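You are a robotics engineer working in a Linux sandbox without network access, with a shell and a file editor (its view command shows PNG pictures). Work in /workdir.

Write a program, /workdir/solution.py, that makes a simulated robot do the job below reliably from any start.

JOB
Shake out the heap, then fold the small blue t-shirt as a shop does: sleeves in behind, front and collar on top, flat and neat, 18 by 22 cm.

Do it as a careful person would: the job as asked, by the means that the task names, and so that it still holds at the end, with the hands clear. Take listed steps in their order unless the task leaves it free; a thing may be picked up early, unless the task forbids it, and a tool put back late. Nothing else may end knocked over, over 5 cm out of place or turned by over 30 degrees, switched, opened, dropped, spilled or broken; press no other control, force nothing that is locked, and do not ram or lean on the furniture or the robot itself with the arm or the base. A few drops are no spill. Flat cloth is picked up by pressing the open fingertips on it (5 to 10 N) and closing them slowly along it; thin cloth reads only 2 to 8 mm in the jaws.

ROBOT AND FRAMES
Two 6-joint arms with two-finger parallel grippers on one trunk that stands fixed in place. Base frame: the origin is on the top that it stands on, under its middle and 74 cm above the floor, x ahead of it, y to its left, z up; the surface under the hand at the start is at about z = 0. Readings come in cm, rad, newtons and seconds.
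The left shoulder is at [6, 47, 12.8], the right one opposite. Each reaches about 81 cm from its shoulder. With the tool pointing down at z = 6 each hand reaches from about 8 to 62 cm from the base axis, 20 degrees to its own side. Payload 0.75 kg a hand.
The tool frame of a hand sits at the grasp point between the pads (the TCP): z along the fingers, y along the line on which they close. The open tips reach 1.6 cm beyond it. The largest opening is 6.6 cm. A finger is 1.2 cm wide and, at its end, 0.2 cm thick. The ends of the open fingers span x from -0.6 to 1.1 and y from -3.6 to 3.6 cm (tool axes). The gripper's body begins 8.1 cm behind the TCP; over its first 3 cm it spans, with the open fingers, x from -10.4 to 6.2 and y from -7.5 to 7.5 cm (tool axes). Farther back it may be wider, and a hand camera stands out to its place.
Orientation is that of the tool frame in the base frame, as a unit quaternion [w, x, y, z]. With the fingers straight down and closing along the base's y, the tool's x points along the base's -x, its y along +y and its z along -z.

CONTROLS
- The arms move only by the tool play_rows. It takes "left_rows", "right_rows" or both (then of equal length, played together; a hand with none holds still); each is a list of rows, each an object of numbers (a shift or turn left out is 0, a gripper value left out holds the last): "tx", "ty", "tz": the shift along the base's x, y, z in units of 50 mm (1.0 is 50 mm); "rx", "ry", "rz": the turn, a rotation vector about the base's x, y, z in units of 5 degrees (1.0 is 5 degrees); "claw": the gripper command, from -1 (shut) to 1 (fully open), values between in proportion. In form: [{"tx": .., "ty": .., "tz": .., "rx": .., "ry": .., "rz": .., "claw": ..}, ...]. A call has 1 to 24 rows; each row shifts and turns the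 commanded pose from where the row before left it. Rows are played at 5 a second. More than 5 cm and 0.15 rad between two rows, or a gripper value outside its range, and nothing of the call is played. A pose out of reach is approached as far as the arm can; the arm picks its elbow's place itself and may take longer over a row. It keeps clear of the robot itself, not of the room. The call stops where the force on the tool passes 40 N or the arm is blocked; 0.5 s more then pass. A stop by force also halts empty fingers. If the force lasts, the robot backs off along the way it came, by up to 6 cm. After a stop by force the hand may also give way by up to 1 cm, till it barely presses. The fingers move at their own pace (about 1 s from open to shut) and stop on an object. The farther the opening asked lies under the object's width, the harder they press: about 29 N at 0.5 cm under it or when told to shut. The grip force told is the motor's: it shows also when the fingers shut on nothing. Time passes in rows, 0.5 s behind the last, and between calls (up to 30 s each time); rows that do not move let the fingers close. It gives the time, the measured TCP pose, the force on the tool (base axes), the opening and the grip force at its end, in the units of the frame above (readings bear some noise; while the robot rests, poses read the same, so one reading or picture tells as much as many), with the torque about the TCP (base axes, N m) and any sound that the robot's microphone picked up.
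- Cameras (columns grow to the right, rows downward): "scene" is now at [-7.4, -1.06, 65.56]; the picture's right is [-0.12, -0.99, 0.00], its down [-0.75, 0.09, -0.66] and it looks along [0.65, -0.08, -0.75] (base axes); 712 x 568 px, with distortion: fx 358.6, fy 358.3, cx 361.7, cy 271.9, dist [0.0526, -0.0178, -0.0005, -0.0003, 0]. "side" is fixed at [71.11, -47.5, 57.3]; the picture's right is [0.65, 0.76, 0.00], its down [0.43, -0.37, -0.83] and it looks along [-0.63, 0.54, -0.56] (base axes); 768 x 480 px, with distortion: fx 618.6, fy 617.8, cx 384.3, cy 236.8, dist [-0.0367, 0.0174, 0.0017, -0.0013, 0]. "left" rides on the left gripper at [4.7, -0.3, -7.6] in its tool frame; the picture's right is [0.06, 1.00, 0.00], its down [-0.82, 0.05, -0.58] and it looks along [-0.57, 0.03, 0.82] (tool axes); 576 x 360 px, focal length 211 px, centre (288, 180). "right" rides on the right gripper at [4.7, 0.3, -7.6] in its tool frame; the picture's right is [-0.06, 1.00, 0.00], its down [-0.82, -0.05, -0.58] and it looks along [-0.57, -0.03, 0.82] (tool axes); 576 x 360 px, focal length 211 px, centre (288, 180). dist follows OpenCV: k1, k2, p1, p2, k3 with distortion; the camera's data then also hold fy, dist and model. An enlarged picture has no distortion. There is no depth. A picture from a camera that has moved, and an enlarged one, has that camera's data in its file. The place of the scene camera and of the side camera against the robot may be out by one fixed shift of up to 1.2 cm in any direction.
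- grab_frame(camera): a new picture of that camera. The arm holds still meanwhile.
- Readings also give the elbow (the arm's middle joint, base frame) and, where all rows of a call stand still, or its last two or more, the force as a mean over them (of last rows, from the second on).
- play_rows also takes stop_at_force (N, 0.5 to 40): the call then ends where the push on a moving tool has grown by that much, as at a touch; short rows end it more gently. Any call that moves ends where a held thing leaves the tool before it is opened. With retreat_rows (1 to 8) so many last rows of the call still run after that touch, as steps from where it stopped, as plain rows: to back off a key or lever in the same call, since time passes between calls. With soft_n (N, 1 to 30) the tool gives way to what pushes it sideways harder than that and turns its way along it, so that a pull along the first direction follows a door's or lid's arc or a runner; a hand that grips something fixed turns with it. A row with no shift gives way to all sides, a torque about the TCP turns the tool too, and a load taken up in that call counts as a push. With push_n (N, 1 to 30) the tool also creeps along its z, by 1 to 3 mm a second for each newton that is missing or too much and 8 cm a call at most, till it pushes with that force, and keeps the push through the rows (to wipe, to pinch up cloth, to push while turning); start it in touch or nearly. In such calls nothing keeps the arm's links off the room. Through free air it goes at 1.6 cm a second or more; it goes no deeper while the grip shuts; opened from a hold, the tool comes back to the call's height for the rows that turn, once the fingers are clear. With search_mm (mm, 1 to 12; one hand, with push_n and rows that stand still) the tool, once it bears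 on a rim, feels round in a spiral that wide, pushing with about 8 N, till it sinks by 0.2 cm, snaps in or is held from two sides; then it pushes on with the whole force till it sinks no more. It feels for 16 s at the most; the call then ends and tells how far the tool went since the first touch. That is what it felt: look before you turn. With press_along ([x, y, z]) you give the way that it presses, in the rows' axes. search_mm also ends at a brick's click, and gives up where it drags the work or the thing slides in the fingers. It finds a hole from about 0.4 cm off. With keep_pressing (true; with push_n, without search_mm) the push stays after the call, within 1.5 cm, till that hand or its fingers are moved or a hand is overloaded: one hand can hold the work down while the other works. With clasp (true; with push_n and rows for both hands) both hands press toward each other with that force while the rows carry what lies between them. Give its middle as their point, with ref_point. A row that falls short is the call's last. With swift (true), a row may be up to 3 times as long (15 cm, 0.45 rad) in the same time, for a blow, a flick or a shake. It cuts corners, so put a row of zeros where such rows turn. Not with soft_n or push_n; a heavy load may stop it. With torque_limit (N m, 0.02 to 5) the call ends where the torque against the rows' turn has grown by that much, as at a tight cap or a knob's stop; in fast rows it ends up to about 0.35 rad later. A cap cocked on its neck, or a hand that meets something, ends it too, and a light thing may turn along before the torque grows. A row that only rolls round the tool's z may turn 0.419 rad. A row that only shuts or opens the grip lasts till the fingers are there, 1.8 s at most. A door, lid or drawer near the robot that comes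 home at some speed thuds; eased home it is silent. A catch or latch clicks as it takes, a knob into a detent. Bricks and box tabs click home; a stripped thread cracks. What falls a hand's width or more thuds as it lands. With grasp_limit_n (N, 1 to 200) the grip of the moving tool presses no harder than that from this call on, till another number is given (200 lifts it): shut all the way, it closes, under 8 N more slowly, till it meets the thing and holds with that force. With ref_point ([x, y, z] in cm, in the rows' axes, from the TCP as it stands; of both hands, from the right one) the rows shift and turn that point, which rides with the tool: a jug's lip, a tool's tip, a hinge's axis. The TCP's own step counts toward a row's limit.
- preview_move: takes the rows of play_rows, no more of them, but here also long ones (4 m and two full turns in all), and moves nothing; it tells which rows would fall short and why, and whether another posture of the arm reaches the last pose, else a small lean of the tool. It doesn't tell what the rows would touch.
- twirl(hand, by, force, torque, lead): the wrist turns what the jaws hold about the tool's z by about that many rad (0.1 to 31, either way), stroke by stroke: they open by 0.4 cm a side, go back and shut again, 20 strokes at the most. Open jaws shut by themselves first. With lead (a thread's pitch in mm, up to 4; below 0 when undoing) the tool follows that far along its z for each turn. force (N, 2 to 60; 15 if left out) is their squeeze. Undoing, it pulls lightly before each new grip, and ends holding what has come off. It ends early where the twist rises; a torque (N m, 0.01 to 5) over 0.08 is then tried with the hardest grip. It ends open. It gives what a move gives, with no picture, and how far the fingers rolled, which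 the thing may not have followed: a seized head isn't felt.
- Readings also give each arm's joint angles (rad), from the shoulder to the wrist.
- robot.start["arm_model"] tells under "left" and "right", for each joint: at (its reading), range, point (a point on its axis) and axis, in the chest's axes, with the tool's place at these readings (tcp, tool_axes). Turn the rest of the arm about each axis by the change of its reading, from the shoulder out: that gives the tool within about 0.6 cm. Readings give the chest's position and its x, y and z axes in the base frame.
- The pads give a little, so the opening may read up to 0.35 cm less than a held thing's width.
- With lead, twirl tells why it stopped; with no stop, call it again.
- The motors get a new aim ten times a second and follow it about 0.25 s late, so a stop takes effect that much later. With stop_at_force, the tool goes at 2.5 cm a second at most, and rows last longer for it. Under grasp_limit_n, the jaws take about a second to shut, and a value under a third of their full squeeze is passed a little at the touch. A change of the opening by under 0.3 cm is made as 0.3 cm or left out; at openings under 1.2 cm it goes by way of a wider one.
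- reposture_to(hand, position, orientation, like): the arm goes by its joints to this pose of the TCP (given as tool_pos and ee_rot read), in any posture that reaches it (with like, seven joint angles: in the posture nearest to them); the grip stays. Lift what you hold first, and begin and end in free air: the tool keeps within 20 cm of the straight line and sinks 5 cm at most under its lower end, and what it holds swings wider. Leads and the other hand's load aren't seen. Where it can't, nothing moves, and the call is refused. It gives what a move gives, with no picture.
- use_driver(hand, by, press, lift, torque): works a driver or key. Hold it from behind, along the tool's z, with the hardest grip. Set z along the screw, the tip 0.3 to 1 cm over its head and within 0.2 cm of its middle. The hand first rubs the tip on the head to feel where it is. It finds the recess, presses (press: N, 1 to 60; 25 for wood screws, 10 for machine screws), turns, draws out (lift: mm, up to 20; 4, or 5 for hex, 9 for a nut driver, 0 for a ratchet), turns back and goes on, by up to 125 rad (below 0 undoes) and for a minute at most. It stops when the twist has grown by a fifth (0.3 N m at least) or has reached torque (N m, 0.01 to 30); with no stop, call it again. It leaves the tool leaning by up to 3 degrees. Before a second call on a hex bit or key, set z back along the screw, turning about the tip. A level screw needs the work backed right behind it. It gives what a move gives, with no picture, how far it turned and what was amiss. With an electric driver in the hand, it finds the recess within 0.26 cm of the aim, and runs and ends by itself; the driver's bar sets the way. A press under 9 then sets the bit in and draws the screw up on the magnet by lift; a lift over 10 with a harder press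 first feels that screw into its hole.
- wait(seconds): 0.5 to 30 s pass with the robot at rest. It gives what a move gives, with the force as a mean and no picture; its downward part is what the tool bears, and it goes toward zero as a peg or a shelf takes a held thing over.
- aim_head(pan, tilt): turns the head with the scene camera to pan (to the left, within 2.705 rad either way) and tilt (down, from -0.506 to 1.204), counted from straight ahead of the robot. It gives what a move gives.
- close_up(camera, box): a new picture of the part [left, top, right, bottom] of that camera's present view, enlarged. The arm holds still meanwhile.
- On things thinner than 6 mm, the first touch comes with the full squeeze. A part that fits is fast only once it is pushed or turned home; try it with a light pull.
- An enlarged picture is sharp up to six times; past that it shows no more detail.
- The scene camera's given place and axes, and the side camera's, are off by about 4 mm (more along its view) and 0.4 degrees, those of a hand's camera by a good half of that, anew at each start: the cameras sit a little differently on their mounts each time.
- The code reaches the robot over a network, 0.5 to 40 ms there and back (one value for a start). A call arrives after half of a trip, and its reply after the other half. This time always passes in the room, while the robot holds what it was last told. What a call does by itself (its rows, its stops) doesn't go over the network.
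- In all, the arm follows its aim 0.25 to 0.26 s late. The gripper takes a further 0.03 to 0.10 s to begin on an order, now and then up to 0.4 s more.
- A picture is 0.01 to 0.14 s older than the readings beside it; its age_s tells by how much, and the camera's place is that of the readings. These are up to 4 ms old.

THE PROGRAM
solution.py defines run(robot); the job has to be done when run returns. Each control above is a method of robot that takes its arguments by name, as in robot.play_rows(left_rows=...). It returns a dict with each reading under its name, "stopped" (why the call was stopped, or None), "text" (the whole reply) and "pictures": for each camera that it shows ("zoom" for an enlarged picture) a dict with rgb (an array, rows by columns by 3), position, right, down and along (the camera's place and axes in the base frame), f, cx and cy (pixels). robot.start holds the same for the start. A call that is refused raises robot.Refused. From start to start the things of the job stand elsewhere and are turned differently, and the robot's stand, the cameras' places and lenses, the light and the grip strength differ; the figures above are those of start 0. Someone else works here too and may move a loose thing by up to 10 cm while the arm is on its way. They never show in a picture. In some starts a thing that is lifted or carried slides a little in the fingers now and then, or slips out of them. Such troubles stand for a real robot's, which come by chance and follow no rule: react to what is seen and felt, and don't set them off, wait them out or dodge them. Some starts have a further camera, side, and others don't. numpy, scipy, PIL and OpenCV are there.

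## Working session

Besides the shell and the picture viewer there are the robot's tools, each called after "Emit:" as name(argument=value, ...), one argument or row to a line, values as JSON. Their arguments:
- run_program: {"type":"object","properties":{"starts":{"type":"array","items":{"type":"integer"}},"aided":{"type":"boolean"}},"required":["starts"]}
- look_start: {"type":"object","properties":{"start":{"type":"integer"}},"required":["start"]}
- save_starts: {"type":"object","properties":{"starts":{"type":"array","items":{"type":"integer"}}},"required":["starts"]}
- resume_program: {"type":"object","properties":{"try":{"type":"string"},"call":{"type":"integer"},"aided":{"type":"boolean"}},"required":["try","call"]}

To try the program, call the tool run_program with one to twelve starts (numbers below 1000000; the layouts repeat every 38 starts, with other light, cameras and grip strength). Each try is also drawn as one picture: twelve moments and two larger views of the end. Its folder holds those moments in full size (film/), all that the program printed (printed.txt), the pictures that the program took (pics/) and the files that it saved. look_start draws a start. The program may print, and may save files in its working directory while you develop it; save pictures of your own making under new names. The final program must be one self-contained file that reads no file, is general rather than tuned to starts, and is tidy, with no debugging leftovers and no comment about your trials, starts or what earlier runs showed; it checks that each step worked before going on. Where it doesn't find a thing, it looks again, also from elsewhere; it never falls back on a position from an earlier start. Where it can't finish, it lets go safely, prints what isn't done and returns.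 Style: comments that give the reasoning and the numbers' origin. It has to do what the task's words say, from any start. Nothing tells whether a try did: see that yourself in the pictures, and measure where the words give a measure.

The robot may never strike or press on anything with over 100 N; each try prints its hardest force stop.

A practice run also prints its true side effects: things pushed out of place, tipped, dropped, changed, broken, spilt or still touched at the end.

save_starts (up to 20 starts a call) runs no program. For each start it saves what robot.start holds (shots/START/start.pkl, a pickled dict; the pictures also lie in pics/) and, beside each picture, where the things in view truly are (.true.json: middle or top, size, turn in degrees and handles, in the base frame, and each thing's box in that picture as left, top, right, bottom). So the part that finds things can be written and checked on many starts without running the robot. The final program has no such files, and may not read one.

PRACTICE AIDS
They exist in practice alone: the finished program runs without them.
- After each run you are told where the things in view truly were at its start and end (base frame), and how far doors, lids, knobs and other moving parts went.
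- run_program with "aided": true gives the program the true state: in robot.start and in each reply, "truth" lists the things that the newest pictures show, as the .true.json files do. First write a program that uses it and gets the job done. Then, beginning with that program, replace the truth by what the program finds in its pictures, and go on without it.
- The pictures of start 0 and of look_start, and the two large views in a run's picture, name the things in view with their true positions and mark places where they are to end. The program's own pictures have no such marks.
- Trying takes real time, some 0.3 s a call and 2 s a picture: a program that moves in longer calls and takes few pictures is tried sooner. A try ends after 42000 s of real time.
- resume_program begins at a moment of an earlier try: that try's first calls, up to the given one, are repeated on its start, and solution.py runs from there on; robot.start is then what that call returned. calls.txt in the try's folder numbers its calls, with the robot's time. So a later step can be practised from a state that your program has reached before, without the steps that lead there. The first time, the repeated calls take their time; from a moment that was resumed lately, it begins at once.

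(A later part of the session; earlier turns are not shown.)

View /workdir/v/a.png

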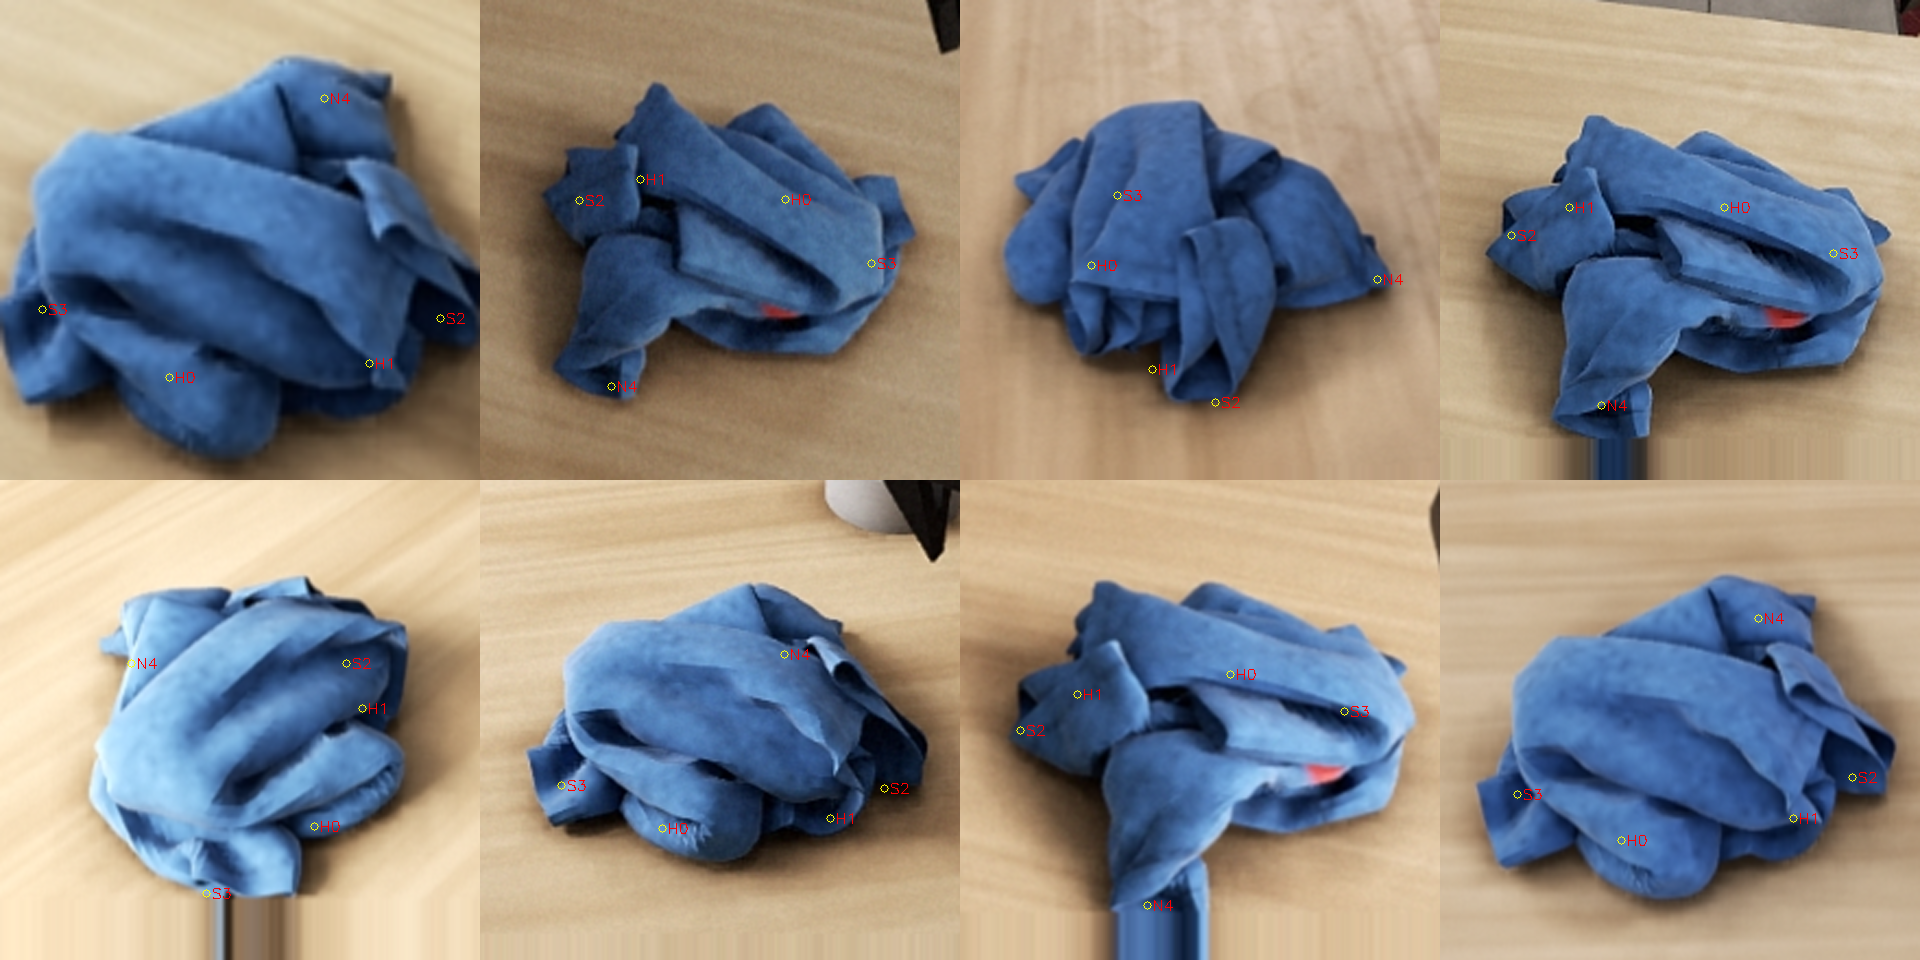

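```bash
cd /workdir; mkdir -p src; cat > src/base.py <<'E'
import time
import cv2
import numpy as np
from scipy import ndimage
from scipy.spatial.transform import Rotation as Rot

HANDS = ("left", "right")
OTHER = {"left": "right", "right": "left"}
SIDE = {"left": 1.0, "right": -1.0}
SHOULDER = {h: np.array([6.0, 47.0 * SIDE[h], 12.8]) for h in HANDS}
UPPER, FORE, WRIST = 30.6, 30.0, 20.0
TIP = 1.6
DOWN = Rot.from_matrix(np.diag([-1.0, 1.0, -1.0]))
UP = np.array([0.0, 0.0, 1.0])

def unit(v):
    v = np.asarray(v, float)
    return v / max(np.linalg.norm(v), 1e-9)

def wrap(a):
    return (a + np.pi) % (2 * np.pi) - np.pi

def at(xy, z):
    return np.array([xy[0], xy[1], z], float)

def joints(hand, pos, rot):
    """(heading, shoulder, elbow, forearm roll, wrist pitch, wrist roll) or None"""
    R = rot.as_matrix()
    w = np.asarray(pos) - WRIST * R[:, 2] - SHOULDER[hand]
    r, head = np.hypot(w[0], w[1]), np.arctan2(w[1], w[0])
    d = np.hypot(r, w[2])
    if d > UPPER + FORE - 0.05 or d < 8:
        return None
    up = np.arctan2(r, w[2]) - np.arccos((UPPER**2 + d * d - FORE**2) / (2 * UPPER * d))
    bend = np.pi - np.arccos((UPPER**2 + FORE**2 - d * d) / (2 * UPPER * FORE))
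    q2 = up - 0.197
    q4 = bend + 0.197
    F = (Rot.from_euler("z", head) * Rot.from_euler("y", q2 + q4)).as_matrix()
    M = F.T @ R
    q6 = np.arccos(np.clip(M[2, 2], -1, 1))
    return np.array([head, q2, q4, np.arctan2(M[1, 2], M[0, 2]), q6, np.arctan2(M[2, 1], -M[2, 0])])

def reachable(hand, pos, rot):
    q = joints(hand, pos, rot)
    return q is not None and q[1] < 1.15 and 0.5 < q[2] < 2.95 and 0.25 < q[4] < 2.12 and abs(q[5]) < 2.9 and abs(q[3]) < 2.0

def heading(hand, pos):
    return np.arctan2(pos[1] - SHOULDER[hand][1], pos[0] - SHOULDER[hand][0])

def grip_rot(hand, pos, yaw, lean=0.0):
    """fingers down, tool -x along yaw; then leaned away from the shoulder as far as reach needs."""
    a = heading(hand, pos)
    axis = np.array([np.sin(a), -np.cos(a), 0.0])
    for l in np.arange(lean, 2.0, 0.04):
        rot = Rot.from_rotvec(axis * l) * Rot.from_euler("z", yaw) * DOWN
        if reachable(hand, pos, rot):
            return rot
    return None

def yaw_for(hand, pos, close_dir, prefer=None):
    """yaw at which the jaws close along close_dir (angle)"""
    a = heading(hand, pos) if prefer is None else prefer
    y = close_dir - np.pi / 2
    return a + (y - a + np.pi / 2) % np.pi - np.pi / 2

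def project(cam, P):
    P = np.asarray(P, float) - np.asarray(cam["position"], float)
    z = P @ np.asarray(cam["along"], float)
    x = P @ np.asarray(cam["right"], float) / np.maximum(z, 1e-3)
    y = P @ np.asarray(cam["down"], float) / np.maximum(z, 1e-3)
    if cam.get("dist") is not None:
        k1, k2, p1, p2, k3 = cam["dist"]
        r2 = np.minimum(x * x + y * y, 3.0)
        s = 1 + k1 * r2 + k2 * r2**2 + k3 * r2**3
        x, y = x * s + 2 * p1 * x * y + p2 * (r2 + 2 * x * x), y * s + p1 * (r2 + 2 * y * y) + 2 * p2 * x * y
    u = np.where(z > 1e-3, cam["f"] * x + cam["cx"], -1e4)
    return np.stack([u, cam.get("fy", cam["f"]) * y + cam["cy"]], -1)

RES, XMAX, YMAX, NX, NY = 0.2, 75.0, 60.0, 500, 600
GX, GY = np.meshgrid(XMAX - RES * np.arange(NX), YMAX - RES * np.arange(NY), indexing="ij")

def top_view(cam, z=0.4):
    uv = project(cam, np.stack([GX, GY, np.full_like(GX, z)], -1)).astype(np.float32)
    return cv2.remap(np.ascontiguousarray(cam["rgb"]), uv[..., 0], uv[..., 1], cv2.INTER_LINEAR)

def blue(rgb):
    f = cv2.GaussianBlur(rgb, (0, 0), 0.8).astype(np.float32)
    r, g, b = f[..., 0], f[..., 1], f[..., 2]
    return (b - r > 0.3 * b + 4) & (g > r) & (b > g)

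def shirt_mask(top):
    m = blue(top) & (GX < 62) & (np.abs(GY) < 48)
    m = ndimage.binary_opening(m, iterations=1)
    lab, n = ndimage.label(ndimage.binary_closing(m, iterations=2))
    if not n:
        return m
    return ndimage.binary_fill_holes(lab == 1 + np.argmax(np.bincount(lab.ravel())[1:]))

def points(mask):
    return np.stack([GX[mask], GY[mask]], -1)

class Rig:
    def __init__(self, robot):
        self.robot = robot
        self.now = dict(robot.start)
        self.cmd = {}
        self.claw = {h: 2 * self.now[h + "_gripper_width"] / 6.6 - 1 for h in HANDS}
        self.t0 = time.time()
        self.n = 0
        for h in HANDS:
            self.sync(h)
    def pos(self, h):
        return np.array(self.now[h + "_tool_pos"], float)
    def rot(self, h):
        return Rot.from_quat(np.roll(self.now[h + "_ee_rot"], -1))
    def sync(self, h):
        self.cmd[h] = (self.pos(h), self.rot(h))
    def log(self, tag):
        r = self.now
        print(f"[{self.n}] t={r['t']} real={time.time()-self.t0:.0f} {tag} stop={r['stopped']}", *[f"{h[0].upper()} {r[h+'_tool_pos']} cmd{np.round(self.cmd[h][0],1).tolist()} F{r[h+'_contact_force']} w{r[h+'_gripper_width']} g{r[h+'_gripper_force']}" for h in HANDS], flush=True)
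        known = ("t:", "left_", "right_", "chest", "head pan", "left joints", "right joints")
        for line in r["text"].split("\n"):
            if not line.startswith(known):
                print("     |", line)
    def play(self, poses, tag="", **opt):
        """poses: hand -> list of (pos, rot, claw), one per row"""
        n = max(len(p) for p in poses.values())
        for k in range(0, n, 24):
            args = {}
            for h, seq in poses.items():
                seq = (list(seq) + [seq[-1]] * (n - len(seq)))[k:k + 24]
                rows = []
                for p, r, c in seq:
                    d, w = (p - self.cmd[h][0]) / 5.0, np.degrees((r * self.cmd[h][1].inv()).as_rotvec()) / 5.0
                    row = dict(zip(("tx", "ty", "tz", "rx", "ry", "rz"), map(float, np.r_[d, w])))
                    if c is not None and c != self.claw[h]:
                        row["claw"] = self.claw[h] = float(c)
                    rows.append(row)
                    self.cmd[h] = (np.array(p, float), r)
                args[h + "_rows"] = rows
            self.now.update(self.robot.play_rows(**args, **opt))
            self.n += 1
            self.log(tag)
            off = False
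            for h in poses:
                if self.now["stopped"] or np.linalg.norm(self.pos(h) - self.cmd[h][0]) > 3.5:
                    self.sync(h)
                    off = True
            if off:
                return False
        return True
    def path(self, legs, start=None):
        """legs: list of (speed cm/row, {hand: (pos, rot, claw)})"""
        hands = {h for _, leg in legs for h in leg}
        cur = {h: self.cmd[h] for h in hands}
        out = {h: [] for h in hands}
        for step, leg in legs:
            n = 1
            for h, (p, r, c) in leg.items():
                r = cur[h][1] if r is None else r
                n = max(n, np.linalg.norm(p - cur[h][0]) / step, (r * cur[h][1].inv()).magnitude() / (0.145 * max(1, step / 4.9)))
            n = int(np.ceil(n))
            for h in hands:
                p0, r0 = cur[h]
                p, r, c = leg.get(h, (p0, r0, None))
                r = r0 if r is None else r
                w = (r * r0.inv()).as_rotvec()
                for i in range(1, n + 1):
                    out[h].append((p0 + (p - p0) * i / n, Rot.from_rotvec(w * i / n) * r0, c))
                cur[h] = (np.array(p, float), r)
        return out
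    def move(self, *legs, tag="", **opt):
        return self.play(self.path(legs), tag, **opt)
    def grab(self, camera="scene"):
        self.n += 1
        r = self.robot.grab_frame(camera=camera)
        if "truth" in r: print(f"[{self.n}] pic", camera, r["truth"])
        return r["pictures"][camera]
    def zoom(self, box, camera="scene"):
        self.n += 1
        return self.robot.close_up(camera=camera, box=[float(b) for b in box])["pictures"]["zoom"]
    def head(self, pan, tilt):
        self.n += 1
        self.now.update(self.robot.aim_head(pan=pan, tilt=tilt))
E
cat > /tmp/t.py <<'E'
exec(open('/workdir/src/base.py').read())
import pickle
for i in (0,1,7):
    d=pickle.load(open(f'/workdir/shots/{i}/start.pkl','rb'))
    for h in HANDS:
        print(np.round(joints(h,d[h+'_tool_pos'],Rot.from_quat(np.roll(d[h+'_ee_rot'],-1))),3),d[h+'_joint angles'])
for p in ([22,0,55],[22,-15,55],[22,-25,50],[22,-25,3],[22,-33,3],[22,20,55],[22,20,62],[22,30,3],[40,-10,3],[50,0,3],[25,25,40],[25,25,45]):
    r=grip_rot('left',np.array(p,float),heading('left',p))
    print(p,None if r is None else (np.round(np.degrees(np.arccos(-r.as_matrix()[2,2]))),np.round(joints('left',p,r),2)))
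E
python3 /tmp/t.py
```

```text
[-1.097  0.612  0.649 -0.002  1.895 -1.096] [1.098, 0.616, 0.0, 0.644, 0.0, 1.897, 1.096]
[ 0.519 -0.026  1.453 -0.002  1.723  0.517] [0.518, -0.024, 0.0, 1.45, -0.002, 1.724, 0.517]
[-0.894  0.235  1.25   0.     1.67  -0.892] [0.894, 0.236, 0.0, 1.248, 0.0, 1.67, 0.89]
[9.050e-01 2.980e-01 1.157e+00 1.000e-03 1.697e+00 9.030e-01] [0.906, 0.3, 0.0, 1.155, 0.002, 1.698, 0.902]
[-0.172 -0.29   1.657  0.003  1.781 -0.169] [0.171, -0.288, 0.0, 1.656, -0.002, 1.782, 0.169]
[ 0.    -0.07   1.729 -0.002  1.491 -0.004] [0.0, -0.068, 0.0, 1.728, -0.002, 1.491, -0.003]
[22, 0, 55] (np.float64(66.0), array([-1.24,  0.14,  0.63, -0.  ,  1.2 ,  0.  ]))
[22, -15, 55] (np.float64(96.0), array([-1.32,  0.46,  0.56, -0.  ,  0.44,  0.  ]))
[22, -25, 50] None
[22, -25, 3] (np.float64(46.0), array([-1.35,  1.12,  0.57, -0.  ,  0.65, -0.  ]))
[22, -33, 3] None
[22, 20, 55] (np.float64(44.0), array([-1.04, -0.1 ,  0.6 , -0.  ,  1.88, -0.  ]))
[22, 20, 62] (np.float64(64.0), array([-1.04, -0.16,  0.59,  0.  ,  1.6 ,  0.  ]))
[22, 30, 3] (np.float64(0.0), array([-0.82, -0.15,  2.47,  0.  ,  0.82, -0.  ]))
[40, -10, 3] (np.float64(23.0), array([-1.03,  1.02,  0.63, -0.  ,  1.1 , -0.  ]))
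[50, 0, 3] (np.float64(16.0), array([-0.82,  1.04,  0.56, -0.  ,  1.27,  0.  ]))
[25, 25, 40] (np.float64(5.0), array([-0.86, -0.11,  1.1 ,  0.  ,  2.08,  0.  ]))
[25, 25, 45] (np.float64(14.0), array([-0.86, -0.1 ,  0.88,  0.  ,  2.11, -0.  ]))
```

```bash
cd /workdir; cat > src/exp2.py <<'E'

def park_pose(h):
    p = np.array([30.0, 42.0 * SIDE[h], 26.0])
    return p, grip_rot(h, p, heading(h, p)), 1.0

def look(rig, name):
    cam = rig.grab()
    top = top_view(cam)
    m = shirt_mask(top)
    P = points(m)
    uv = project(cam, np.c_[P, np.zeros(len(P))])
    lo, hi = uv.min(0) - 15, uv.max(0) + 15
    rig.zoom([max(lo[0], 0), max(lo[1], 0), min(hi[0], 711), min(hi[1], 567)])
    print(name, "area", m.sum() * RES**2)
    return m

def pinch(rig, h, xy, close_dir, z=1.0, opening=1.0):
    yaw = yaw_for(h, xy, close_dir)
    r = grip_rot(h, at(xy, z), yaw)
    rig.move((4.8, {h: (at(xy, 13), r, opening)}), (3, {h: (at(xy, 4), r, None)}), (1.5, {h: (at(xy, z), r, None)}), tag="descend")
    rig.move((1, {h: (at(xy, z), r, -1)}), tag="close")

def high(h, p):
    p = np.array(p, float)
    return p, grip_rot(h, p, heading(h, p)), None

def run(robot):
    rig = Rig(robot)
    T = robot.start["truth"][0]
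    rig.move((4.8, {h: park_pose(h) for h in HANDS}), tag="park")
    rig.head(0, 1.1)
    m = look(rig, "heap")
    c = np.array(T["centre"][:2])
    variant = {19: 0, 21: 1, 29: 2, 25: 3}[int(round(c[0]))]
    tgt = [np.array(T["neck"][:2]), np.array(T["own_corners"][2][:2]), np.array(T["own_corners"][3][:2]), c][variant]
    h = "left" if c[1] > 0 else "right"
    out = tgt - c
    pinch(rig, h, tgt, np.arctan2(out[1], out[0]) + np.pi / 2, z=1.2 if variant < 3 else 3.5)
    for k in range(2):
        s = SIDE[h]
        o = OTHER[h]
        p, r = rig.cmd[h]
        rig.move((4.8, {h: (p + 14 * UP, None, None)}), (4.8, {h: high(h, [26, 0, 40])}), (4.8, {h: high(h, [26, -5 * s, 56])}), tag="lift")
        rig.head(0, 0.65)
        rig.grab(); rig.grab("side")
        p, r = rig.cmd[h]
        seq = []
        for i in range(3):
            seq += [(p - 13 * UP, r, None), (p, r, None)]
        rig.play({h: seq + [(p, r, None)]}, "shake", swift=True)
        rig.grab(); rig.grab("side")
        rig.move((4.8, {h: high(h, [24, -12 * s, 42])}), (4.8, {h: high(h, [24, 5 * s, 18])}), (4.8, {h: high(h, [24, 30 * s, 7])}), tag="lay")
        rig.head(0, 1.1)
        m = look(rig, "laid")
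        P = points(m)
        d = np.linalg.norm(P - rig.pos(h)[:2], axis=1)
        tip = P[np.argmax(d)]
        near = P[np.linalg.norm(P - tip, axis=1) < 6]
        out = unit(tip - near.mean(0))
        print("tip", tip, "length", d.max())
        pinch(rig, o, tip - 1.8 * out, np.arctan2(out[1], out[0]) + np.pi / 2, opening=0.6)
        if k == 0:
            p, r = rig.cmd[h]
            rig.move((1, {h: (p, r, 1)}), (4.8, {h: (p + 12 * UP, None, None)}), (4.8, {h: park_pose(h)}), tag="release")
            h = o
    span = np.linalg.norm(rig.pos("left") - rig.pos("right"))
    w = span / 2 - 2
    rig.move((4, {h: (rig.cmd[h][0] + 10 * UP, None, None) for h in HANDS}), (4.5, {h: high(h, [30, SIDE[h] * w, 45]) for h in HANDS}), tag="lift both")
    rig.head(0, 0.65)
    rig.grab(); rig.grab("side")
    rig.move((4.5, {h: high(h, [38, SIDE[h] * w, 28]) for h in HANDS}), (4.5, {h: high(h, [14, SIDE[h] * w, 4]) for h in HANDS}), tag="lay both")
    rig.move((1, {h: (rig.cmd[h][0], None, 1) for h in HANDS}), (4.8, {h: (rig.cmd[h][0] + 12 * UP, None, None) for h in HANDS}), (4.8, {h: park_pose(h) for h in HANDS}), tag="release")
    rig.head(0, 1.1)
    look(rig, "end")
E
cat src/base.py src/exp2.py > solution.py
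cat > fake.py <<'E'
"""kinematic stand-in that only checks that a program's calls are well-formed"""
import pickle, json, sys, runpy, numpy as np
from scipy.spatial.transform import Rotation as Rot
class Fake:
    class Refused(Exception): pass
    def __init__(s,i):
        s.start=pickle.load(open(f'/workdir/shots/{i}/start.pkl','rb'))
        s.start['truth']=json.load(open(f'/workdir/shots/{i}/pics/000_scene.true.json'))['things']
        s.r={k:v for k,v in s.start.items() if k not in('pictures','truth')}; s.r['text']='t: 0'
    def play_rows(s,left_rows=None,right_rows=None,swift=False,**k):
        n=0
        for h,rows in(('left',left_rows),('right',right_rows)):
            if not rows: continue
            assert len(rows)<=24; n=len(rows)
            p=np.array(s.r[h+'_tool_pos']);R=Rot.from_quat(np.roll(s.r[h+'_ee_rot'],-1))
            for w in rows:
                d=np.array([w.get(a,0) for a in('tx','ty','tz')])*5; v=np.radians(np.array([w.get(a,0) for a in('rx','ry','rz')])*5)
                f=3 if swift else 1
                assert np.linalg.norm(d)<=5*f and np.linalg.norm(v)<=.15*f,(d,v)
                p=p+d;R=Rot.from_rotvec(v)*R
                if 'claw' in w: s.r[h+'_gripper_width']=max(0.4,(w['claw']+1)*3.3)
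            s.r[h+'_tool_pos']=np.round(p,2).tolist(); s.r[h+'_ee_rot']=np.roll(R.as_quat(),1).tolist()
        s.r['t']=round(s.r['t']+.5+.2*n,1)
        return dict(s.r)
    def aim_head(s,**k): s.r['t']+=1; return dict(s.r)
    def wait(s,seconds): s.r['t']+=seconds; return dict(s.r)
    def grab_frame(s,camera): return {'pictures':{camera:s.start['pictures'][camera]}}
    def close_up(s,camera,box): return {'pictures':{'zoom':s.start['pictures'][camera]}}
if __name__=='__main__':
    for i in sys.argv[1:]:
        runpy.run_path('/workdir/solution.py')['run'](Fake(int(i)))
E
python3 fake.py 7 8 17 4 | cut -c1-200 | tail -32
```

```text
[28] t=35.0 real=0 lay stop=None L [24.0, 30.0, 7.0] cmd[24.0, 30.0, 7.0] F[0.6, 0.0, -0.4] w0.4 g0.0 R [30.0, -42.0, 26.0] cmd[30.0, -42.0, 26.0] F[0.4, 0.1, 0.1] w6.6 g0.0
laid area 285.20000000000005
tip [ 31.8 -25. ] length 55.550337532727916
[32] t=39.3 real=0 descend stop=None L [24.0, 30.0, 7.0] cmd[24.0, 30.0, 7.0] F[0.6, 0.0, -0.4] w0.4 g0.0 R [32.11, -23.23, 1.0] cmd[32.1, -23.2, 1.0] F[0.4, 0.1, 0.1] w5.28 g0.0
[33] t=40.0 real=0 close stop=None L [24.0, 30.0, 7.0] cmd[24.0, 30.0, 7.0] F[0.6, 0.0, -0.4] w0.4 g0.0 R [32.11, -23.23, 1.0] cmd[32.1, -23.2, 1.0] F[0.4, 0.1, 0.1] w0.4 g0.0
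[34] t=42.7 real=0 lift both stop=None L [30.0, 25.09, 45.0] cmd[30.0, 25.1, 45.0] F[0.6, 0.0, -0.4] w0.4 g0.0 R [30.0, -25.09, 45.0] cmd[30.0, -25.1, 45.0] F[0.4, 0.1, 0.1] w0.4 g0.0
[38] t=46.8 real=0 lay both stop=None L [14.0, 25.09, 4.0] cmd[14.0, 25.1, 4.0] F[0.6, 0.0, -0.4] w0.4 g0.0 R [14.0, -25.09, 4.0] cmd[14.0, -25.1, 4.0] F[0.4, 0.1, 0.1] w0.4 g0.0
[39] t=49.7 real=0 release stop=None L [30.0, 42.0, 26.0] cmd[30.0, 42.0, 26.0] F[0.6, 0.0, -0.4] w6.6 g0.0 R [30.0, -42.0, 26.0] cmd[30.0, -42.0, 26.0] F[0.4, 0.1, 0.1] w6.6 g0.0
end area 285.20000000000005
[1] t=1.1 real=0 park stop=None L [30.0, 42.0, 26.0] cmd[30.0, 42.0, 26.0] F[-0.5, -0.5, 0.8] w6.6 g0.1 R [30.0, -42.0, 26.0] cmd[30.0, -42.0, 26.0] F[0.5, -0.5, 0.0] w6.6 g0.0
heap area 292.36000000000007
[5] t=4.4 real=0 descend stop=None L [30.0, 42.0, 26.0] cmd[30.0, 42.0, 26.0] F[-0.5, -0.5, 0.8] w6.6 g0.1 R [24.9, -25.3, 3.5] cmd[24.9, -25.3, 3.5] F[0.5, -0.5, 0.0] w6.6 g0.0
[6] t=5.1 real=0 close stop=None L [30.0, 42.0, 26.0] cmd[30.0, 42.0, 26.0] F[-0.5, -0.5, 0.8] w6.6 g0.1 R [24.9, -25.3, 3.5] cmd[24.9, -25.3, 3.5] F[0.5, -0.5, 0.0] w0.4 g0.0
[7] t=9.2 real=0 lift stop=None L [30.0, 42.0, 26.0] cmd[30.0, 42.0, 26.0] F[-0.5, -0.5, 0.8] w6.6 g0.1 R [26.0, 5.0, 56.0] cmd[26.0, 5.0, 56.0] F[0.5, -0.5, 0.0] w0.4 g0.0
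[11] t=12.1 real=0 shake stop=None L [30.0, 42.0, 26.0] cmd[30.0, 42.0, 26.0] F[-0.5, -0.5, 0.8] w6.6 g0.1 R [26.0, 5.0, 56.0] cmd[26.0, 5.0, 56.0] F[0.5, -0.5, 0.0] w0.4 g0.0
[14] t=16.2 real=0 lay stop=None L [30.0, 42.0, 26.0] cmd[30.0, 42.0, 26.0] F[-0.5, -0.5, 0.8] w6.6 g0.1 R [24.0, -30.0, 7.0] cmd[24.0, -30.0, 7.0] F[0.5, -0.5, 0.0] w0.4 g0.0
laid area 292.36000000000007
tip [ 22.8 -14.6] length 15.446682491719693
[18] t=21.3 real=0 descend stop=None L [23.21, -16.35, 1.0] cmd[23.2, -16.4, 1.0] F[-0.5, -0.5, 0.8] w5.28 g0.1 R [24.0, -30.0, 7.0] cmd[24.0, -30.0, 7.0] F[0.5, -0.5, 0.0] w0.4 g0.0
[19] t=22.0 real=0 close stop=None L [23.21, -16.35, 1.0] cmd[23.2, -16.4, 1.0] F[-0.5, -0.5, 0.8] w0.4 g0.1 R [24.0, -30.0, 7.0] cmd[24.0, -30.0, 7.0] F[0.5, -0.5, 0.0] w0.4 g0.0
[20] t=24.1 real=0 release stop=None L [23.21, -16.35, 1.0] cmd[23.2, -16.4, 1.0] F[-0.5, -0.5, 0.8] w0.4 g0.1 R [30.0, -42.0, 26.0] cmd[30.0, -42.0, 26.0] F[0.5, -0.5, 0.0] w6.6 g0.0
[21] t=27.8 real=0 lift stop=None L [26.0, -5.0, 56.0] cmd[26.0, -5.0, 56.0] F[-0.5, -0.5, 0.8] w0.4 g0.1 R [30.0, -42.0, 26.0] cmd[30.0, -42.0, 26.0] F[0.5, -0.5, 0.0] w6.6 g0.0
[25] t=30.7 real=0 shake stop=None L [26.0, -5.0, 56.0] cmd[26.0, -5.0, 56.0] F[-0.5, -0.5, 0.8] w0.4 g0.1 R [30.0, -42.0, 26.0] cmd[30.0, -42.0, 26.0] F[0.5, -0.5, 0.0] w6.6 g0.0
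[28] t=34.8 real=0 lay stop=None L [24.0, 30.0, 7.0] cmd[24.0, 30.0, 7.0] F[-0.5, -0.5, 0.8] w0.4 g0.1 R [30.0, -42.0, 26.0] cmd[30.0, -42.0, 26.0] F[0.5, -0.5, 0.0] w6.6 g0.0
laid area 292.36000000000007
tip [ 29.2 -35.6] length 65.80577482257922
[32] t=39.3 real=0 descend stop=None L [24.0, 30.0, 7.0] cmd[24.0, 30.0, 7.0] F[-0.5, -0.5, 0.8] w0.4 g0.1 R [29.11, -33.8, 1.0] cmd[29.1, -33.8, 1.0] F[0.5, -0.5, 0.0] w5.28 g0.0
[33] t=40.0 real=0 close stop=None L [24.0, 30.0, 7.0] cmd[24.0, 30.0, 7.0] F[-0.5, -0.5, 0.8] w0.4 g0.1 R [29.11, -33.8, 1.0] cmd[29.1, -33.8, 1.0] F[0.5, -0.5, 0.0] w0.4 g0.0
[34] t=42.7 real=0 lift both stop=None L [30.0, 30.14, 45.0] cmd[30.0, 30.1, 45.0] F[-0.5, -0.5, 0.8] w0.4 g0.1 R [30.0, -30.14, 45.0] cmd[30.0, -30.1, 45.0] F[0.5, -0.5, 0.0] w0.4 g0.0
[38] t=46.8 real=0 lay both stop=None L [14.0, 30.14, 4.0] cmd[14.0, 30.1, 4.0] F[-0.5, -0.5, 0.8] w0.4 g0.1 R [14.0, -30.14, 4.0] cmd[14.0, -30.1, 4.0] F[0.5, -0.5, 0.0] w0.4 g0.0
[39] t=49.5 real=0 release stop=None L [30.0, 42.0, 26.0] cmd[30.0, 42.0, 26.0] F[-0.5, -0.5, 0.8] w6.6 g0.1 R [30.0, -42.0, 26.0] cmd[30.0, -42.0, 26.0] F[0.5, -0.5, 0.0] w6.6 g0.0
end area 292.36000000000007
```

Emit:
run_program(
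  starts=[7,8,17,4],
  aided=true,
)

```text
start 7: the program ran to its end; ended at 73 s after 42 calls; force stops 0; side effects: none; picture: runs/006_start7/film.png
truly, at the start (base frame, cm): small blue t-shirt middle [18.8, 14.6, 2.8], its own corners (two of the hem, then the upper outer ends) [[12.3, 14.9, 0.2], [17.0, 7.1, 0.2], [20.6, 5.1, 0.1], [12.7, 21.7, 0.1]], the middle of its top edge [29.0, 14.8, 0.2], 20% lying open
truly, at the end (base frame, cm): small blue t-shirt middle [24.6, 2.1, 1.3], its own corners (two of the hem, then the upper outer ends) [[14.2, -16.9, 1.5], [33.1, -5.6, 0.6], [16.5, 21.0, 0.3], [35.7, -3.9, 0.1]], the middle of its top edge [26.2, 16.3, 0.3], 43% lying open
18, 26.26] cmd[30.0, 42.0, 26.0] F[-1.5, -0.5, -1.5] w6.6 g0.1 R [23.91, -29.66, 7.19] cmd[24.0, -30.0, 7.0] F[2.7, 2.3, -1.2] w0.37 g22.3
[30] pic scene [{'name': 'small blue t-shirt', 'centre': [24.0, -5.8, 2.3], 'corners': [[22.5, -30.7, 5.7], [34.0, 7.8, 1.0], [21.9, 12.5, 1.7], [22.1, -30.7, 6.4]], 'top_z': 7.2, 'own_corners': [[24.9, -28.3, 5.7], [20.0, -8.5, 0.4], [20.5, 5.1, 0.1], [20.2, -0.1, 1.2]], 'lies_open': 0.35, 'neck': [33.4, 2.6, 0.2]}]
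laid area 523.1200000000001
tip [24.4 12.6] length 42.483182554982854
[32] t=58.5 real=1650 descend stop=None L [24.56, 10.76, 1.8] cmd[24.4, 10.8, 1.0] F[0.0, 1.0, 13.4] w5.3 g0.4 R [23.86, -29.91, 7.11] cmd[24.0, -30.0, 7.0] F[2.2, 2.2, -1.7] w0.37 g22.4
[33] t=60.9 real=1747 close stop=None L [24.26, 10.51, 1.81] cmd[24.4, 10.8, 1.0] F[-1.1, -1.1, 14.1] w0.47 g23.9 R [23.86, -29.93, 7.12] cmd[24.0, -30.0, 7.0] F[1.7, 2.3, -0.8] w0.37 g21.6
[34] t=63.6 real=1827 lift both stop=None L [29.91, 18.31, 44.87] cmd[30.0, 18.4, 45.0] F[-3.2, 1.8, -6.0] w0.43 g23.6 R [29.99, -18.14, 45.25] cmd[30.0, -18.4, 45.0] F[-1.6, -3.4, -4.5] w0.37 g22.1
[36] pic scene [{'name': 'small blue t-shirt', 'centre': [31.1, 2.3, 32.8], 'corners': [[28.5, -18.7, 44.1], [30.4, -17.9, 42.9], [32.7, 19.8, 36.8], [26.8, 19.4, 36.1]], 'top_z': 45.5, 'own_corners': [[31.0, -16.0, 44.7], [28.4, -6.4, 21.1], [27.3, 19.9, 36.4], [30.4, -3.2, 15.9]], 'lies_open': 0.21, 'neck': [33.0, 16.1, 32.7]}]
[37] pic side [{'name': 'small blue t-shirt', 'centre': [31.1, 2.3, 32.8], 'corners': [[28.5, -18.7, 44.1], [30.4, -17.9, 42.9], [32.7, 19.8, 36.8], [26.8, 19.5, 36.1]], 'top_z': 45.5, 'own_corners': [[31.0, -16.0, 44.7], [28.4, -6.4, 21.1], [27.3, 19.9, 36.4], [30.4, -3.2, 15.9]], 'lies_open': 0.21, 'neck': [33.0, 16.1, 32.7]}]
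[38] t=68.2 real=1915 lay both stop=None L [14.2, 18.48, 4.48] cmd[14.0, 18.4, 4.0] F[-0.2, -1.1, 2.1] w0.43 g23.5 R [14.06, -18.25, 4.77] cmd[14.0, -18.4, 4.0] F[-0.1, -0.5, 2.5] w0.37 g22.1
[39] t=71.9 real=1946 release stop=None L [29.62, 41.88, 25.96] cmd[30.0, 42.0, 26.0] F[-1.9, 0.5, -1.6] w6.6 g0.0 R [29.92, -41.84, 26.27] cmd[30.0, -42.0, 26.0] F[-2.2, -0.4, -2.8] w6.57 g0.1
[41] pic scene [{'name': 'small blue t-shirt', 'centre': [24.6, 2.1, 1.3], 'corners': [[13.1, -20.5, 0.6], [38.5, -6.4, 1.2], [31.1, 15.0, 2.3], [11.9, 19.9, 3.2]], 'top_z': 4.3, 'own_corners': [[14.2, -16.9, 1.5], [33.1, -5.6, 0.6], [16.5, 21.0, 0.3], [35.7, -3.9, 0.1]], 'lies_open': 0.43, 'neck': [26.2, 16.3, 0.3]}]
end area 621.4000000000001

start 8: the program ran to its end; ended at 74 s after 42 calls; force stops 0; side effects: none; picture: runs/006_start8/film.png
truly, at the start (base frame, cm): small blue t-shirt middle [21.2, 16.2, 2.8], its own corners (two of the hem, then the upper outer ends) [[14.9, 17.9, 0.2], [17.9, 9.2, 0.2], [20.9, 6.5, 0.1], [16.7, 24.4, 0.1]], the middle of its top edge [31.2, 14.3, 0.2], 21% lying open
truly, at the end (base frame, cm): small blue t-shirt middle [24.0, -1.1, 1.5], its own corners (two of the hem, then the upper outer ends) [[35.5, -1.3, 0.2], [12.7, 18.2, 0.9], [34.2, 15.8, 1.1], [13.7, -16.5, 1.2]], the middle of its top edge [19.5, -2.2, 0.4], 38% lying open
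92, 42.11, 26.17] cmd[30.0, 42.0, 26.0] F[-0.4, 0.1, 0.2] w6.55 g0.2 R [23.99, -29.72, 7.14] cmd[24.0, -30.0, 7.0] F[1.9, 3.2, 0.2] w0.47 g31.7
[30] pic scene [{'name': 'small blue t-shirt', 'centre': [25.5, -12.1, 2.0], 'corners': [[26.8, -31.2, 4.0], [34.6, 3.3, 0.6], [19.3, 9.4, 0.9], [23.1, -32.2, 7.1]], 'top_z': 9.1, 'own_corners': [[28.7, -10.3, 0.2], [19.3, 9.4, 0.9], [26.7, 7.1, 1.4], [25.0, -28.8, 5.1]], 'lies_open': 0.4, 'neck': [17.9, -16.2, 2.8]}]
laid area 583.0000000000001
tip [19.8  9.8] length 39.88544220639907
[32] t=56.1 real=1612 descend stop=None L [20.59, 8.21, 1.6] cmd[20.5, 8.2, 1.0] F[0.0, 1.8, 16.2] w5.23 g0.1 R [23.91, -29.92, 7.07] cmd[24.0, -30.0, 7.0] F[1.9, 3.3, -1.1] w0.47 g32.1
[33] t=61.7 real=1814 close stop=None L [20.45, 8.06, 1.54] cmd[20.5, 8.2, 1.0] F[-0.7, -0.9, 11.9] w0.43 g3.3 R [23.89, -29.96, 7.08] cmd[24.0, -30.0, 7.0] F[1.2, 0.7, -1.2] w0.47 g31.7
[34] t=64.7 real=1892 lift both stop=None L [29.71, 17.11, 44.76] cmd[30.0, 17.3, 45.0] F[-2.8, 3.6, -6.5] w0.23 g31.9 R [30.28, -17.12, 45.06] cmd[30.0, -17.3, 45.0] F[-2.5, -3.6, -6.0] w0.47 g32.0
[36] pic scene [{'name': 'small blue t-shirt', 'centre': [32.1, -0.8, 35.5], 'corners': [[33.5, -18.0, 42.5], [34.8, 15.8, 25.9], [28.8, 17.6, 44.4], [29.6, -19.1, 44.1]], 'top_z': 47.3, 'own_corners': [[33.1, -2.0, 22.5], [28.8, 17.6, 44.4], [32.9, 15.7, 27.8], [31.6, -15.2, 43.3]], 'lies_open': 0.2, 'neck': [27.9, -3.3, 36.6]}]
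[37] pic side [{'name': 'small blue t-shirt', 'centre': [32.1, -0.8, 35.5], 'corners': [[33.5, -18.0, 42.5], [34.8, 15.8, 25.9], [28.8, 17.6, 44.4], [29.6, -19.1, 44.1]], 'top_z': 47.3, 'own_corners': [[33.2, -2.0, 22.5], [28.8, 17.6, 44.4], [33.0, 15.7, 27.8], [31.6, -15.2, 43.3]], 'lies_open': 0.2, 'neck': [27.9, -3.3, 36.6]}]
[38] t=69.3 real=1985 lay both stop=None L [13.9, 17.45, 4.44] cmd[14.0, 17.3, 4.0] F[0.6, -1.5, 0.9] w0.23 g32.4 R [14.13, -17.24, 4.67] cmd[14.0, -17.3, 4.0] F[0.7, 0.7, 1.4] w0.43 g32.3
[39] t=73.0 real=2011 release stop=None L [29.66, 41.74, 25.87] cmd[30.0, 42.0, 26.0] F[-2.6, 0.8, -2.8] w6.59 g0.1 R [29.75, -41.98, 26.21] cmd[30.0, -42.0, 26.0] F[-2.9, 0.2, -2.4] w6.59 g0.2
[41] pic scene [{'name': 'small blue t-shirt', 'centre': [24.0, -1.1, 1.5], 'corners': [[13.2, -19.9, 2.1], [21.3, -16.5, 1.5], [35.2, 17.1, 0.5], [12.7, 18.2, 0.9]], 'top_z': 5.0, 'own_corners': [[35.5, -1.3, 0.2], [12.7, 18.2, 0.9], [34.2, 15.8, 1.1], [13.7, -16.5, 1.2]], 'lies_open': 0.38, 'neck': [19.5, -2.2, 0.4]}]
end area 517.9600000000002

start 17: the program ran to its end; ended at 64 s after 42 calls; force stops 0; side effects: none; picture: runs/006_start17/film.png
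truly, at the start (base frame, cm): small blue t-shirt middle [29.2, -12.3, 2.8], its own corners (two of the hem, then the upper outer ends) [[34.3, -16.5, 0.2], [35.2, -7.3, 0.2], [33.5, -3.6, 0.1], [29.9, -21.6, 0.1]], the middle of its top edge [20.9, -6.4, 0.2], 20% lying open
truly, at the end (base frame, cm): small blue t-shirt middle [26.1, 0.5, 1.1], its own corners (two of the hem, then the upper outer ends) [[37.6, -13.0, 0.1], [37.7, 16.3, 0.1], [13.8, 21.1, 0.5], [16.0, -20.2, 1.5]], the middle of its top edge [25.2, 0.2, 0.2], 58% lying open
86, 7.14] cmd[24.0, 30.0, 7.0] F[2.5, -2.7, -0.5] w0.38 g32.7 R [29.81, -41.99, 26.09] cmd[30.0, -42.0, 26.0] F[-1.6, -0.3, 0.1] w6.61 g0.1
[30] pic scene [{'name': 'small blue t-shirt', 'centre': [26.4, 6.1, 2.0], 'corners': [[23.4, 31.4, 5.1], [22.7, 31.6, 5.4], [26.2, -13.9, 1.7], [37.4, -6.6, 1.9]], 'top_z': 7.3, 'own_corners': [[19.5, -3.4, 0.2], [36.7, 2.2, 0.2], [23.2, 30.9, 4.3], [26.3, -12.2, 0.6]], 'lies_open': 0.39, 'neck': [20.8, 8.3, 0.2]}]
laid area 515.3600000000001
tip [ 27.2 -14.6] length 44.76237817632125
[32] t=50.0 real=1422 descend stop=None L [23.73, 30.08, 7.06] cmd[24.0, 30.0, 7.0] F[1.8, -3.0, 0.3] w0.38 g33.0 R [27.87, -12.91, 1.69] cmd[27.9, -12.9, 1.0] F[0.9, -0.9, 13.1] w5.28 g0.1
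[33] t=51.5 real=1459 close stop=None L [23.7, 30.09, 7.06] cmd[24.0, 30.0, 7.0] F[2.3, -3.1, -0.1] w0.38 g32.9 R [27.43, -12.49, 1.72] cmd[27.9, -12.9, 1.0] F[-3.4, 1.6, 12.0] w0.27 g32.8
[34] t=54.3 real=1518 lift both stop=None L [30.18, 19.6, 45.18] cmd[30.0, 19.5, 45.0] F[-2.3, 3.3, -6.3] w0.38 g32.8 R [29.77, -19.3, 44.82] cmd[30.0, -19.5, 45.0] F[-2.5, -3.4, -6.0] w0.27 g32.8
[36] pic scene [{'name': 'small blue t-shirt', 'centre': [31.6, 0.5, 31.1], 'corners': [[29.9, 20.5, 43.2], [29.3, -20.3, 43.6], [32.8, -18.9, 38.1], [32.9, 19.1, 40.9]], 'top_z': 45.4, 'own_corners': [[32.6, -13.9, 11.9], [32.8, 16.0, 13.3], [30.8, 19.7, 42.5], [31.0, -18.7, 43.6]], 'lies_open': 0.21, 'neck': [29.9, 0.3, 29.0]}]
[37] pic side [{'name': 'small blue t-shirt', 'centre': [31.6, 0.5, 31.1], 'corners': [[29.9, 20.5, 43.2], [29.3, -20.3, 43.6], [32.8, -18.9, 38.1], [32.9, 19.1, 40.9]], 'top_z': 45.4, 'own_corners': [[32.5, -13.9, 11.9], [32.5, 16.0, 13.3], [30.8, 19.7, 42.5], [31.0, -18.7, 43.6]], 'lies_open': 0.21, 'neck': [29.9, 0.3, 29.0]}]
[38] t=58.7 real=1669 lay both stop=None L [14.17, 19.64, 4.93] cmd[14.0, 19.5, 4.0] F[1.1, -0.3, 1.8] w0.38 g33.1 R [14.08, -19.37, 4.61] cmd[14.0, -19.5, 4.0] F[0.0, 0.7, 2.1] w0.27 g33.1
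[39] t=62.4 real=1732 release stop=None L [29.73, 41.97, 26.05] cmd[30.0, 42.0, 26.0] F[-2.4, 0.3, -3.4] w6.61 g0.1 R [29.58, -42.0, 25.89] cmd[30.0, -42.0, 26.0] F[-1.4, -1.5, -2.4] w6.61 g0.0
[41] pic scene [{'name': 'small blue t-shirt', 'centre': [26.1, 0.5, 1.1], 'corners': [[38.7, 16.3, 0.6], [12.1, 21.5, 1.4], [15.2, -22.2, 1.3], [39.9, -13.1, 1.7]], 'top_z': 4.0, 'own_corners': [[37.6, -13.0, 0.1], [37.7, 16.3, 0.1], [13.8, 21.1, 0.5], [16.0, -20.2, 1.5]], 'lies_open': 0.58, 'neck': [25.2, 0.2, 0.2]}]
end area 874.4800000000001

start 4: the program ran to its end; ended at 68 s after 42 calls; force stops 0; side effects: none; picture: runs/006_start4/film.png
truly, at the start (base frame, cm): small blue t-shirt middle [24.9, -25.3, 2.8], its own corners (two of the hem, then the upper outer ends) [[31.4, -25.4, 0.2], [26.5, -17.7, 0.2], [22.9, -15.8, 0.1], [31.2, -32.2, 0.1]], the middle of its top edge [14.7, -25.8, 0.2], 20% lying open
truly, at the end (base frame, cm): small blue t-shirt middle [26.0, -1.8, 0.9], its own corners (two of the hem, then the upper outer ends) [[33.8, -8.3, 0.2], [14.1, -19.3, 1.1], [39.8, -13.3, 0.1], [14.0, 21.1, 1.2]], the middle of its top edge [37.3, 10.7, 0.2], 60% lying open
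 7.24] cmd[24.0, 30.0, 7.0] F[2.0, -2.2, -0.6] w0.35 g6.0 R [29.84, -41.99, 26.18] cmd[30.0, -42.0, 26.0] F[-1.6, -0.2, -0.4] w6.55 g0.0
[30] pic scene [{'name': 'small blue t-shirt', 'centre': [24.4, 4.8, 1.9], 'corners': [[25.5, 30.0, 5.4], [22.8, 31.8, 5.6], [20.8, -15.6, 0.6], [33.8, -11.1, 1.2]], 'top_z': 7.1, 'own_corners': [[26.6, -0.1, 0.2], [21.8, -12.3, 0.2], [23.9, -3.6, 0.4], [23.0, 31.3, 6.0]], 'lies_open': 0.36, 'neck': [30.3, 9.0, 0.2]}]
laid area 519.2800000000001
tip [ 21.6 -14.8] length 45.05758537693736
[32] t=53.9 real=1529 descend stop=None L [23.42, 30.25, 7.19] cmd[24.0, 30.0, 7.0] F[1.4, -3.0, 0.1] w0.35 g5.8 R [22.3, -13.18, 2.07] cmd[22.3, -13.1, 1.0] F[-0.5, -2.4, 17.4] w5.22 g0.0
[33] t=55.8 real=1616 close stop=None L [23.42, 30.27, 7.18] cmd[24.0, 30.0, 7.0] F[2.1, -2.2, -0.7] w0.35 g5.6 R [22.16, -12.97, 2.02] cmd[22.3, -13.1, 1.0] F[-1.1, 0.6, 15.0] w0.51 g22.4
[34] t=58.8 real=1714 lift both stop=None L [29.96, 19.61, 45.46] cmd[30.0, 19.8, 45.0] F[-3.3, 3.0, -7.5] w0.35 g5.9 R [29.94, -19.76, 44.98] cmd[30.0, -19.8, 45.0] F[-2.5, -3.2, -6.5] w0.46 g22.2
[36] pic scene [{'name': 'small blue t-shirt', 'centre': [31.5, -1.8, 31.8], 'corners': [[29.1, 20.1, 43.7], [28.7, -20.6, 42.3], [33.3, -21.2, 40.0], [32.2, 18.8, 42.9]], 'top_z': 45.4, 'own_corners': [[29.4, -7.1, 21.3], [30.8, -18.7, 43.4], [33.3, -13.0, 13.4], [29.6, 20.0, 43.9]], 'lies_open': 0.21, 'neck': [33.5, 10.6, 22.3]}]
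[37] pic side [{'name': 'small blue t-shirt', 'centre': [31.5, -1.8, 31.8], 'corners': [[29.1, 20.1, 43.7], [28.7, -20.6, 42.3], [33.3, -21.2, 40.0], [32.2, 18.8, 42.9]], 'top_z': 45.4, 'own_corners': [[29.4, -7.1, 21.3], [30.8, -18.7, 43.4], [33.3, -13.0, 13.4], [29.6, 20.0, 43.9]], 'lies_open': 0.21, 'neck': [33.5, 10.6, 22.3]}]
[38] t=63.3 real=1831 lay both stop=None L [14.07, 19.76, 4.54] cmd[14.0, 19.8, 4.0] F[-0.4, -0.3, 2.0] w0.35 g5.2 R [13.78, -19.7, 4.48] cmd[14.0, -19.8, 4.0] F[0.7, 0.2, 2.2] w0.46 g22.3
[39] t=67.0 real=1872 release stop=None L [29.52, 41.86, 26.25] cmd[30.0, 42.0, 26.0] F[-3.4, 0.6, -3.0] w6.6 g0.1 R [29.69, -41.9, 25.8] cmd[30.0, -42.0, 26.0] F[-1.3, -2.2, -2.4] w6.6 g0.0
[41] pic scene [{'name': 'small blue t-shirt', 'centre': [26.0, -1.8, 0.9], 'corners': [[13.5, 21.5, 1.0], [11.6, -21.4, 0.9], [42.1, -15.1, 1.0], [34.6, 15.3, 0.6]], 'top_z': 4.1, 'own_corners': [[33.8, -8.3, 0.2], [14.1, -19.3, 1.1], [39.8, -13.3, 0.1], [14.0, 21.1, 1.2]], 'lies_open': 0.6, 'neck': [37.3, 10.7, 0.2]}]
end area 841.1200000000001
```

```bash
cd /workdir; ls runs; for d in runs/*/; do [ -f $d/printed.txt ] && echo $d $(grep -o "t=[0-9.]* real=[0-9]*" $d/printed.txt | tail -1); done
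```

```text
002_start1
004_start7
005_start7
006_start17
006_start4
006_start7
006_start8
runs/004_start7/
runs/005_start7/
runs/006_start17/ t=62.4 real=1732
runs/006_start4/ t=67.0 real=1872
runs/006_start7/ t=71.9 real=1946
runs/006_start8/ t=73.0 real=2011
```

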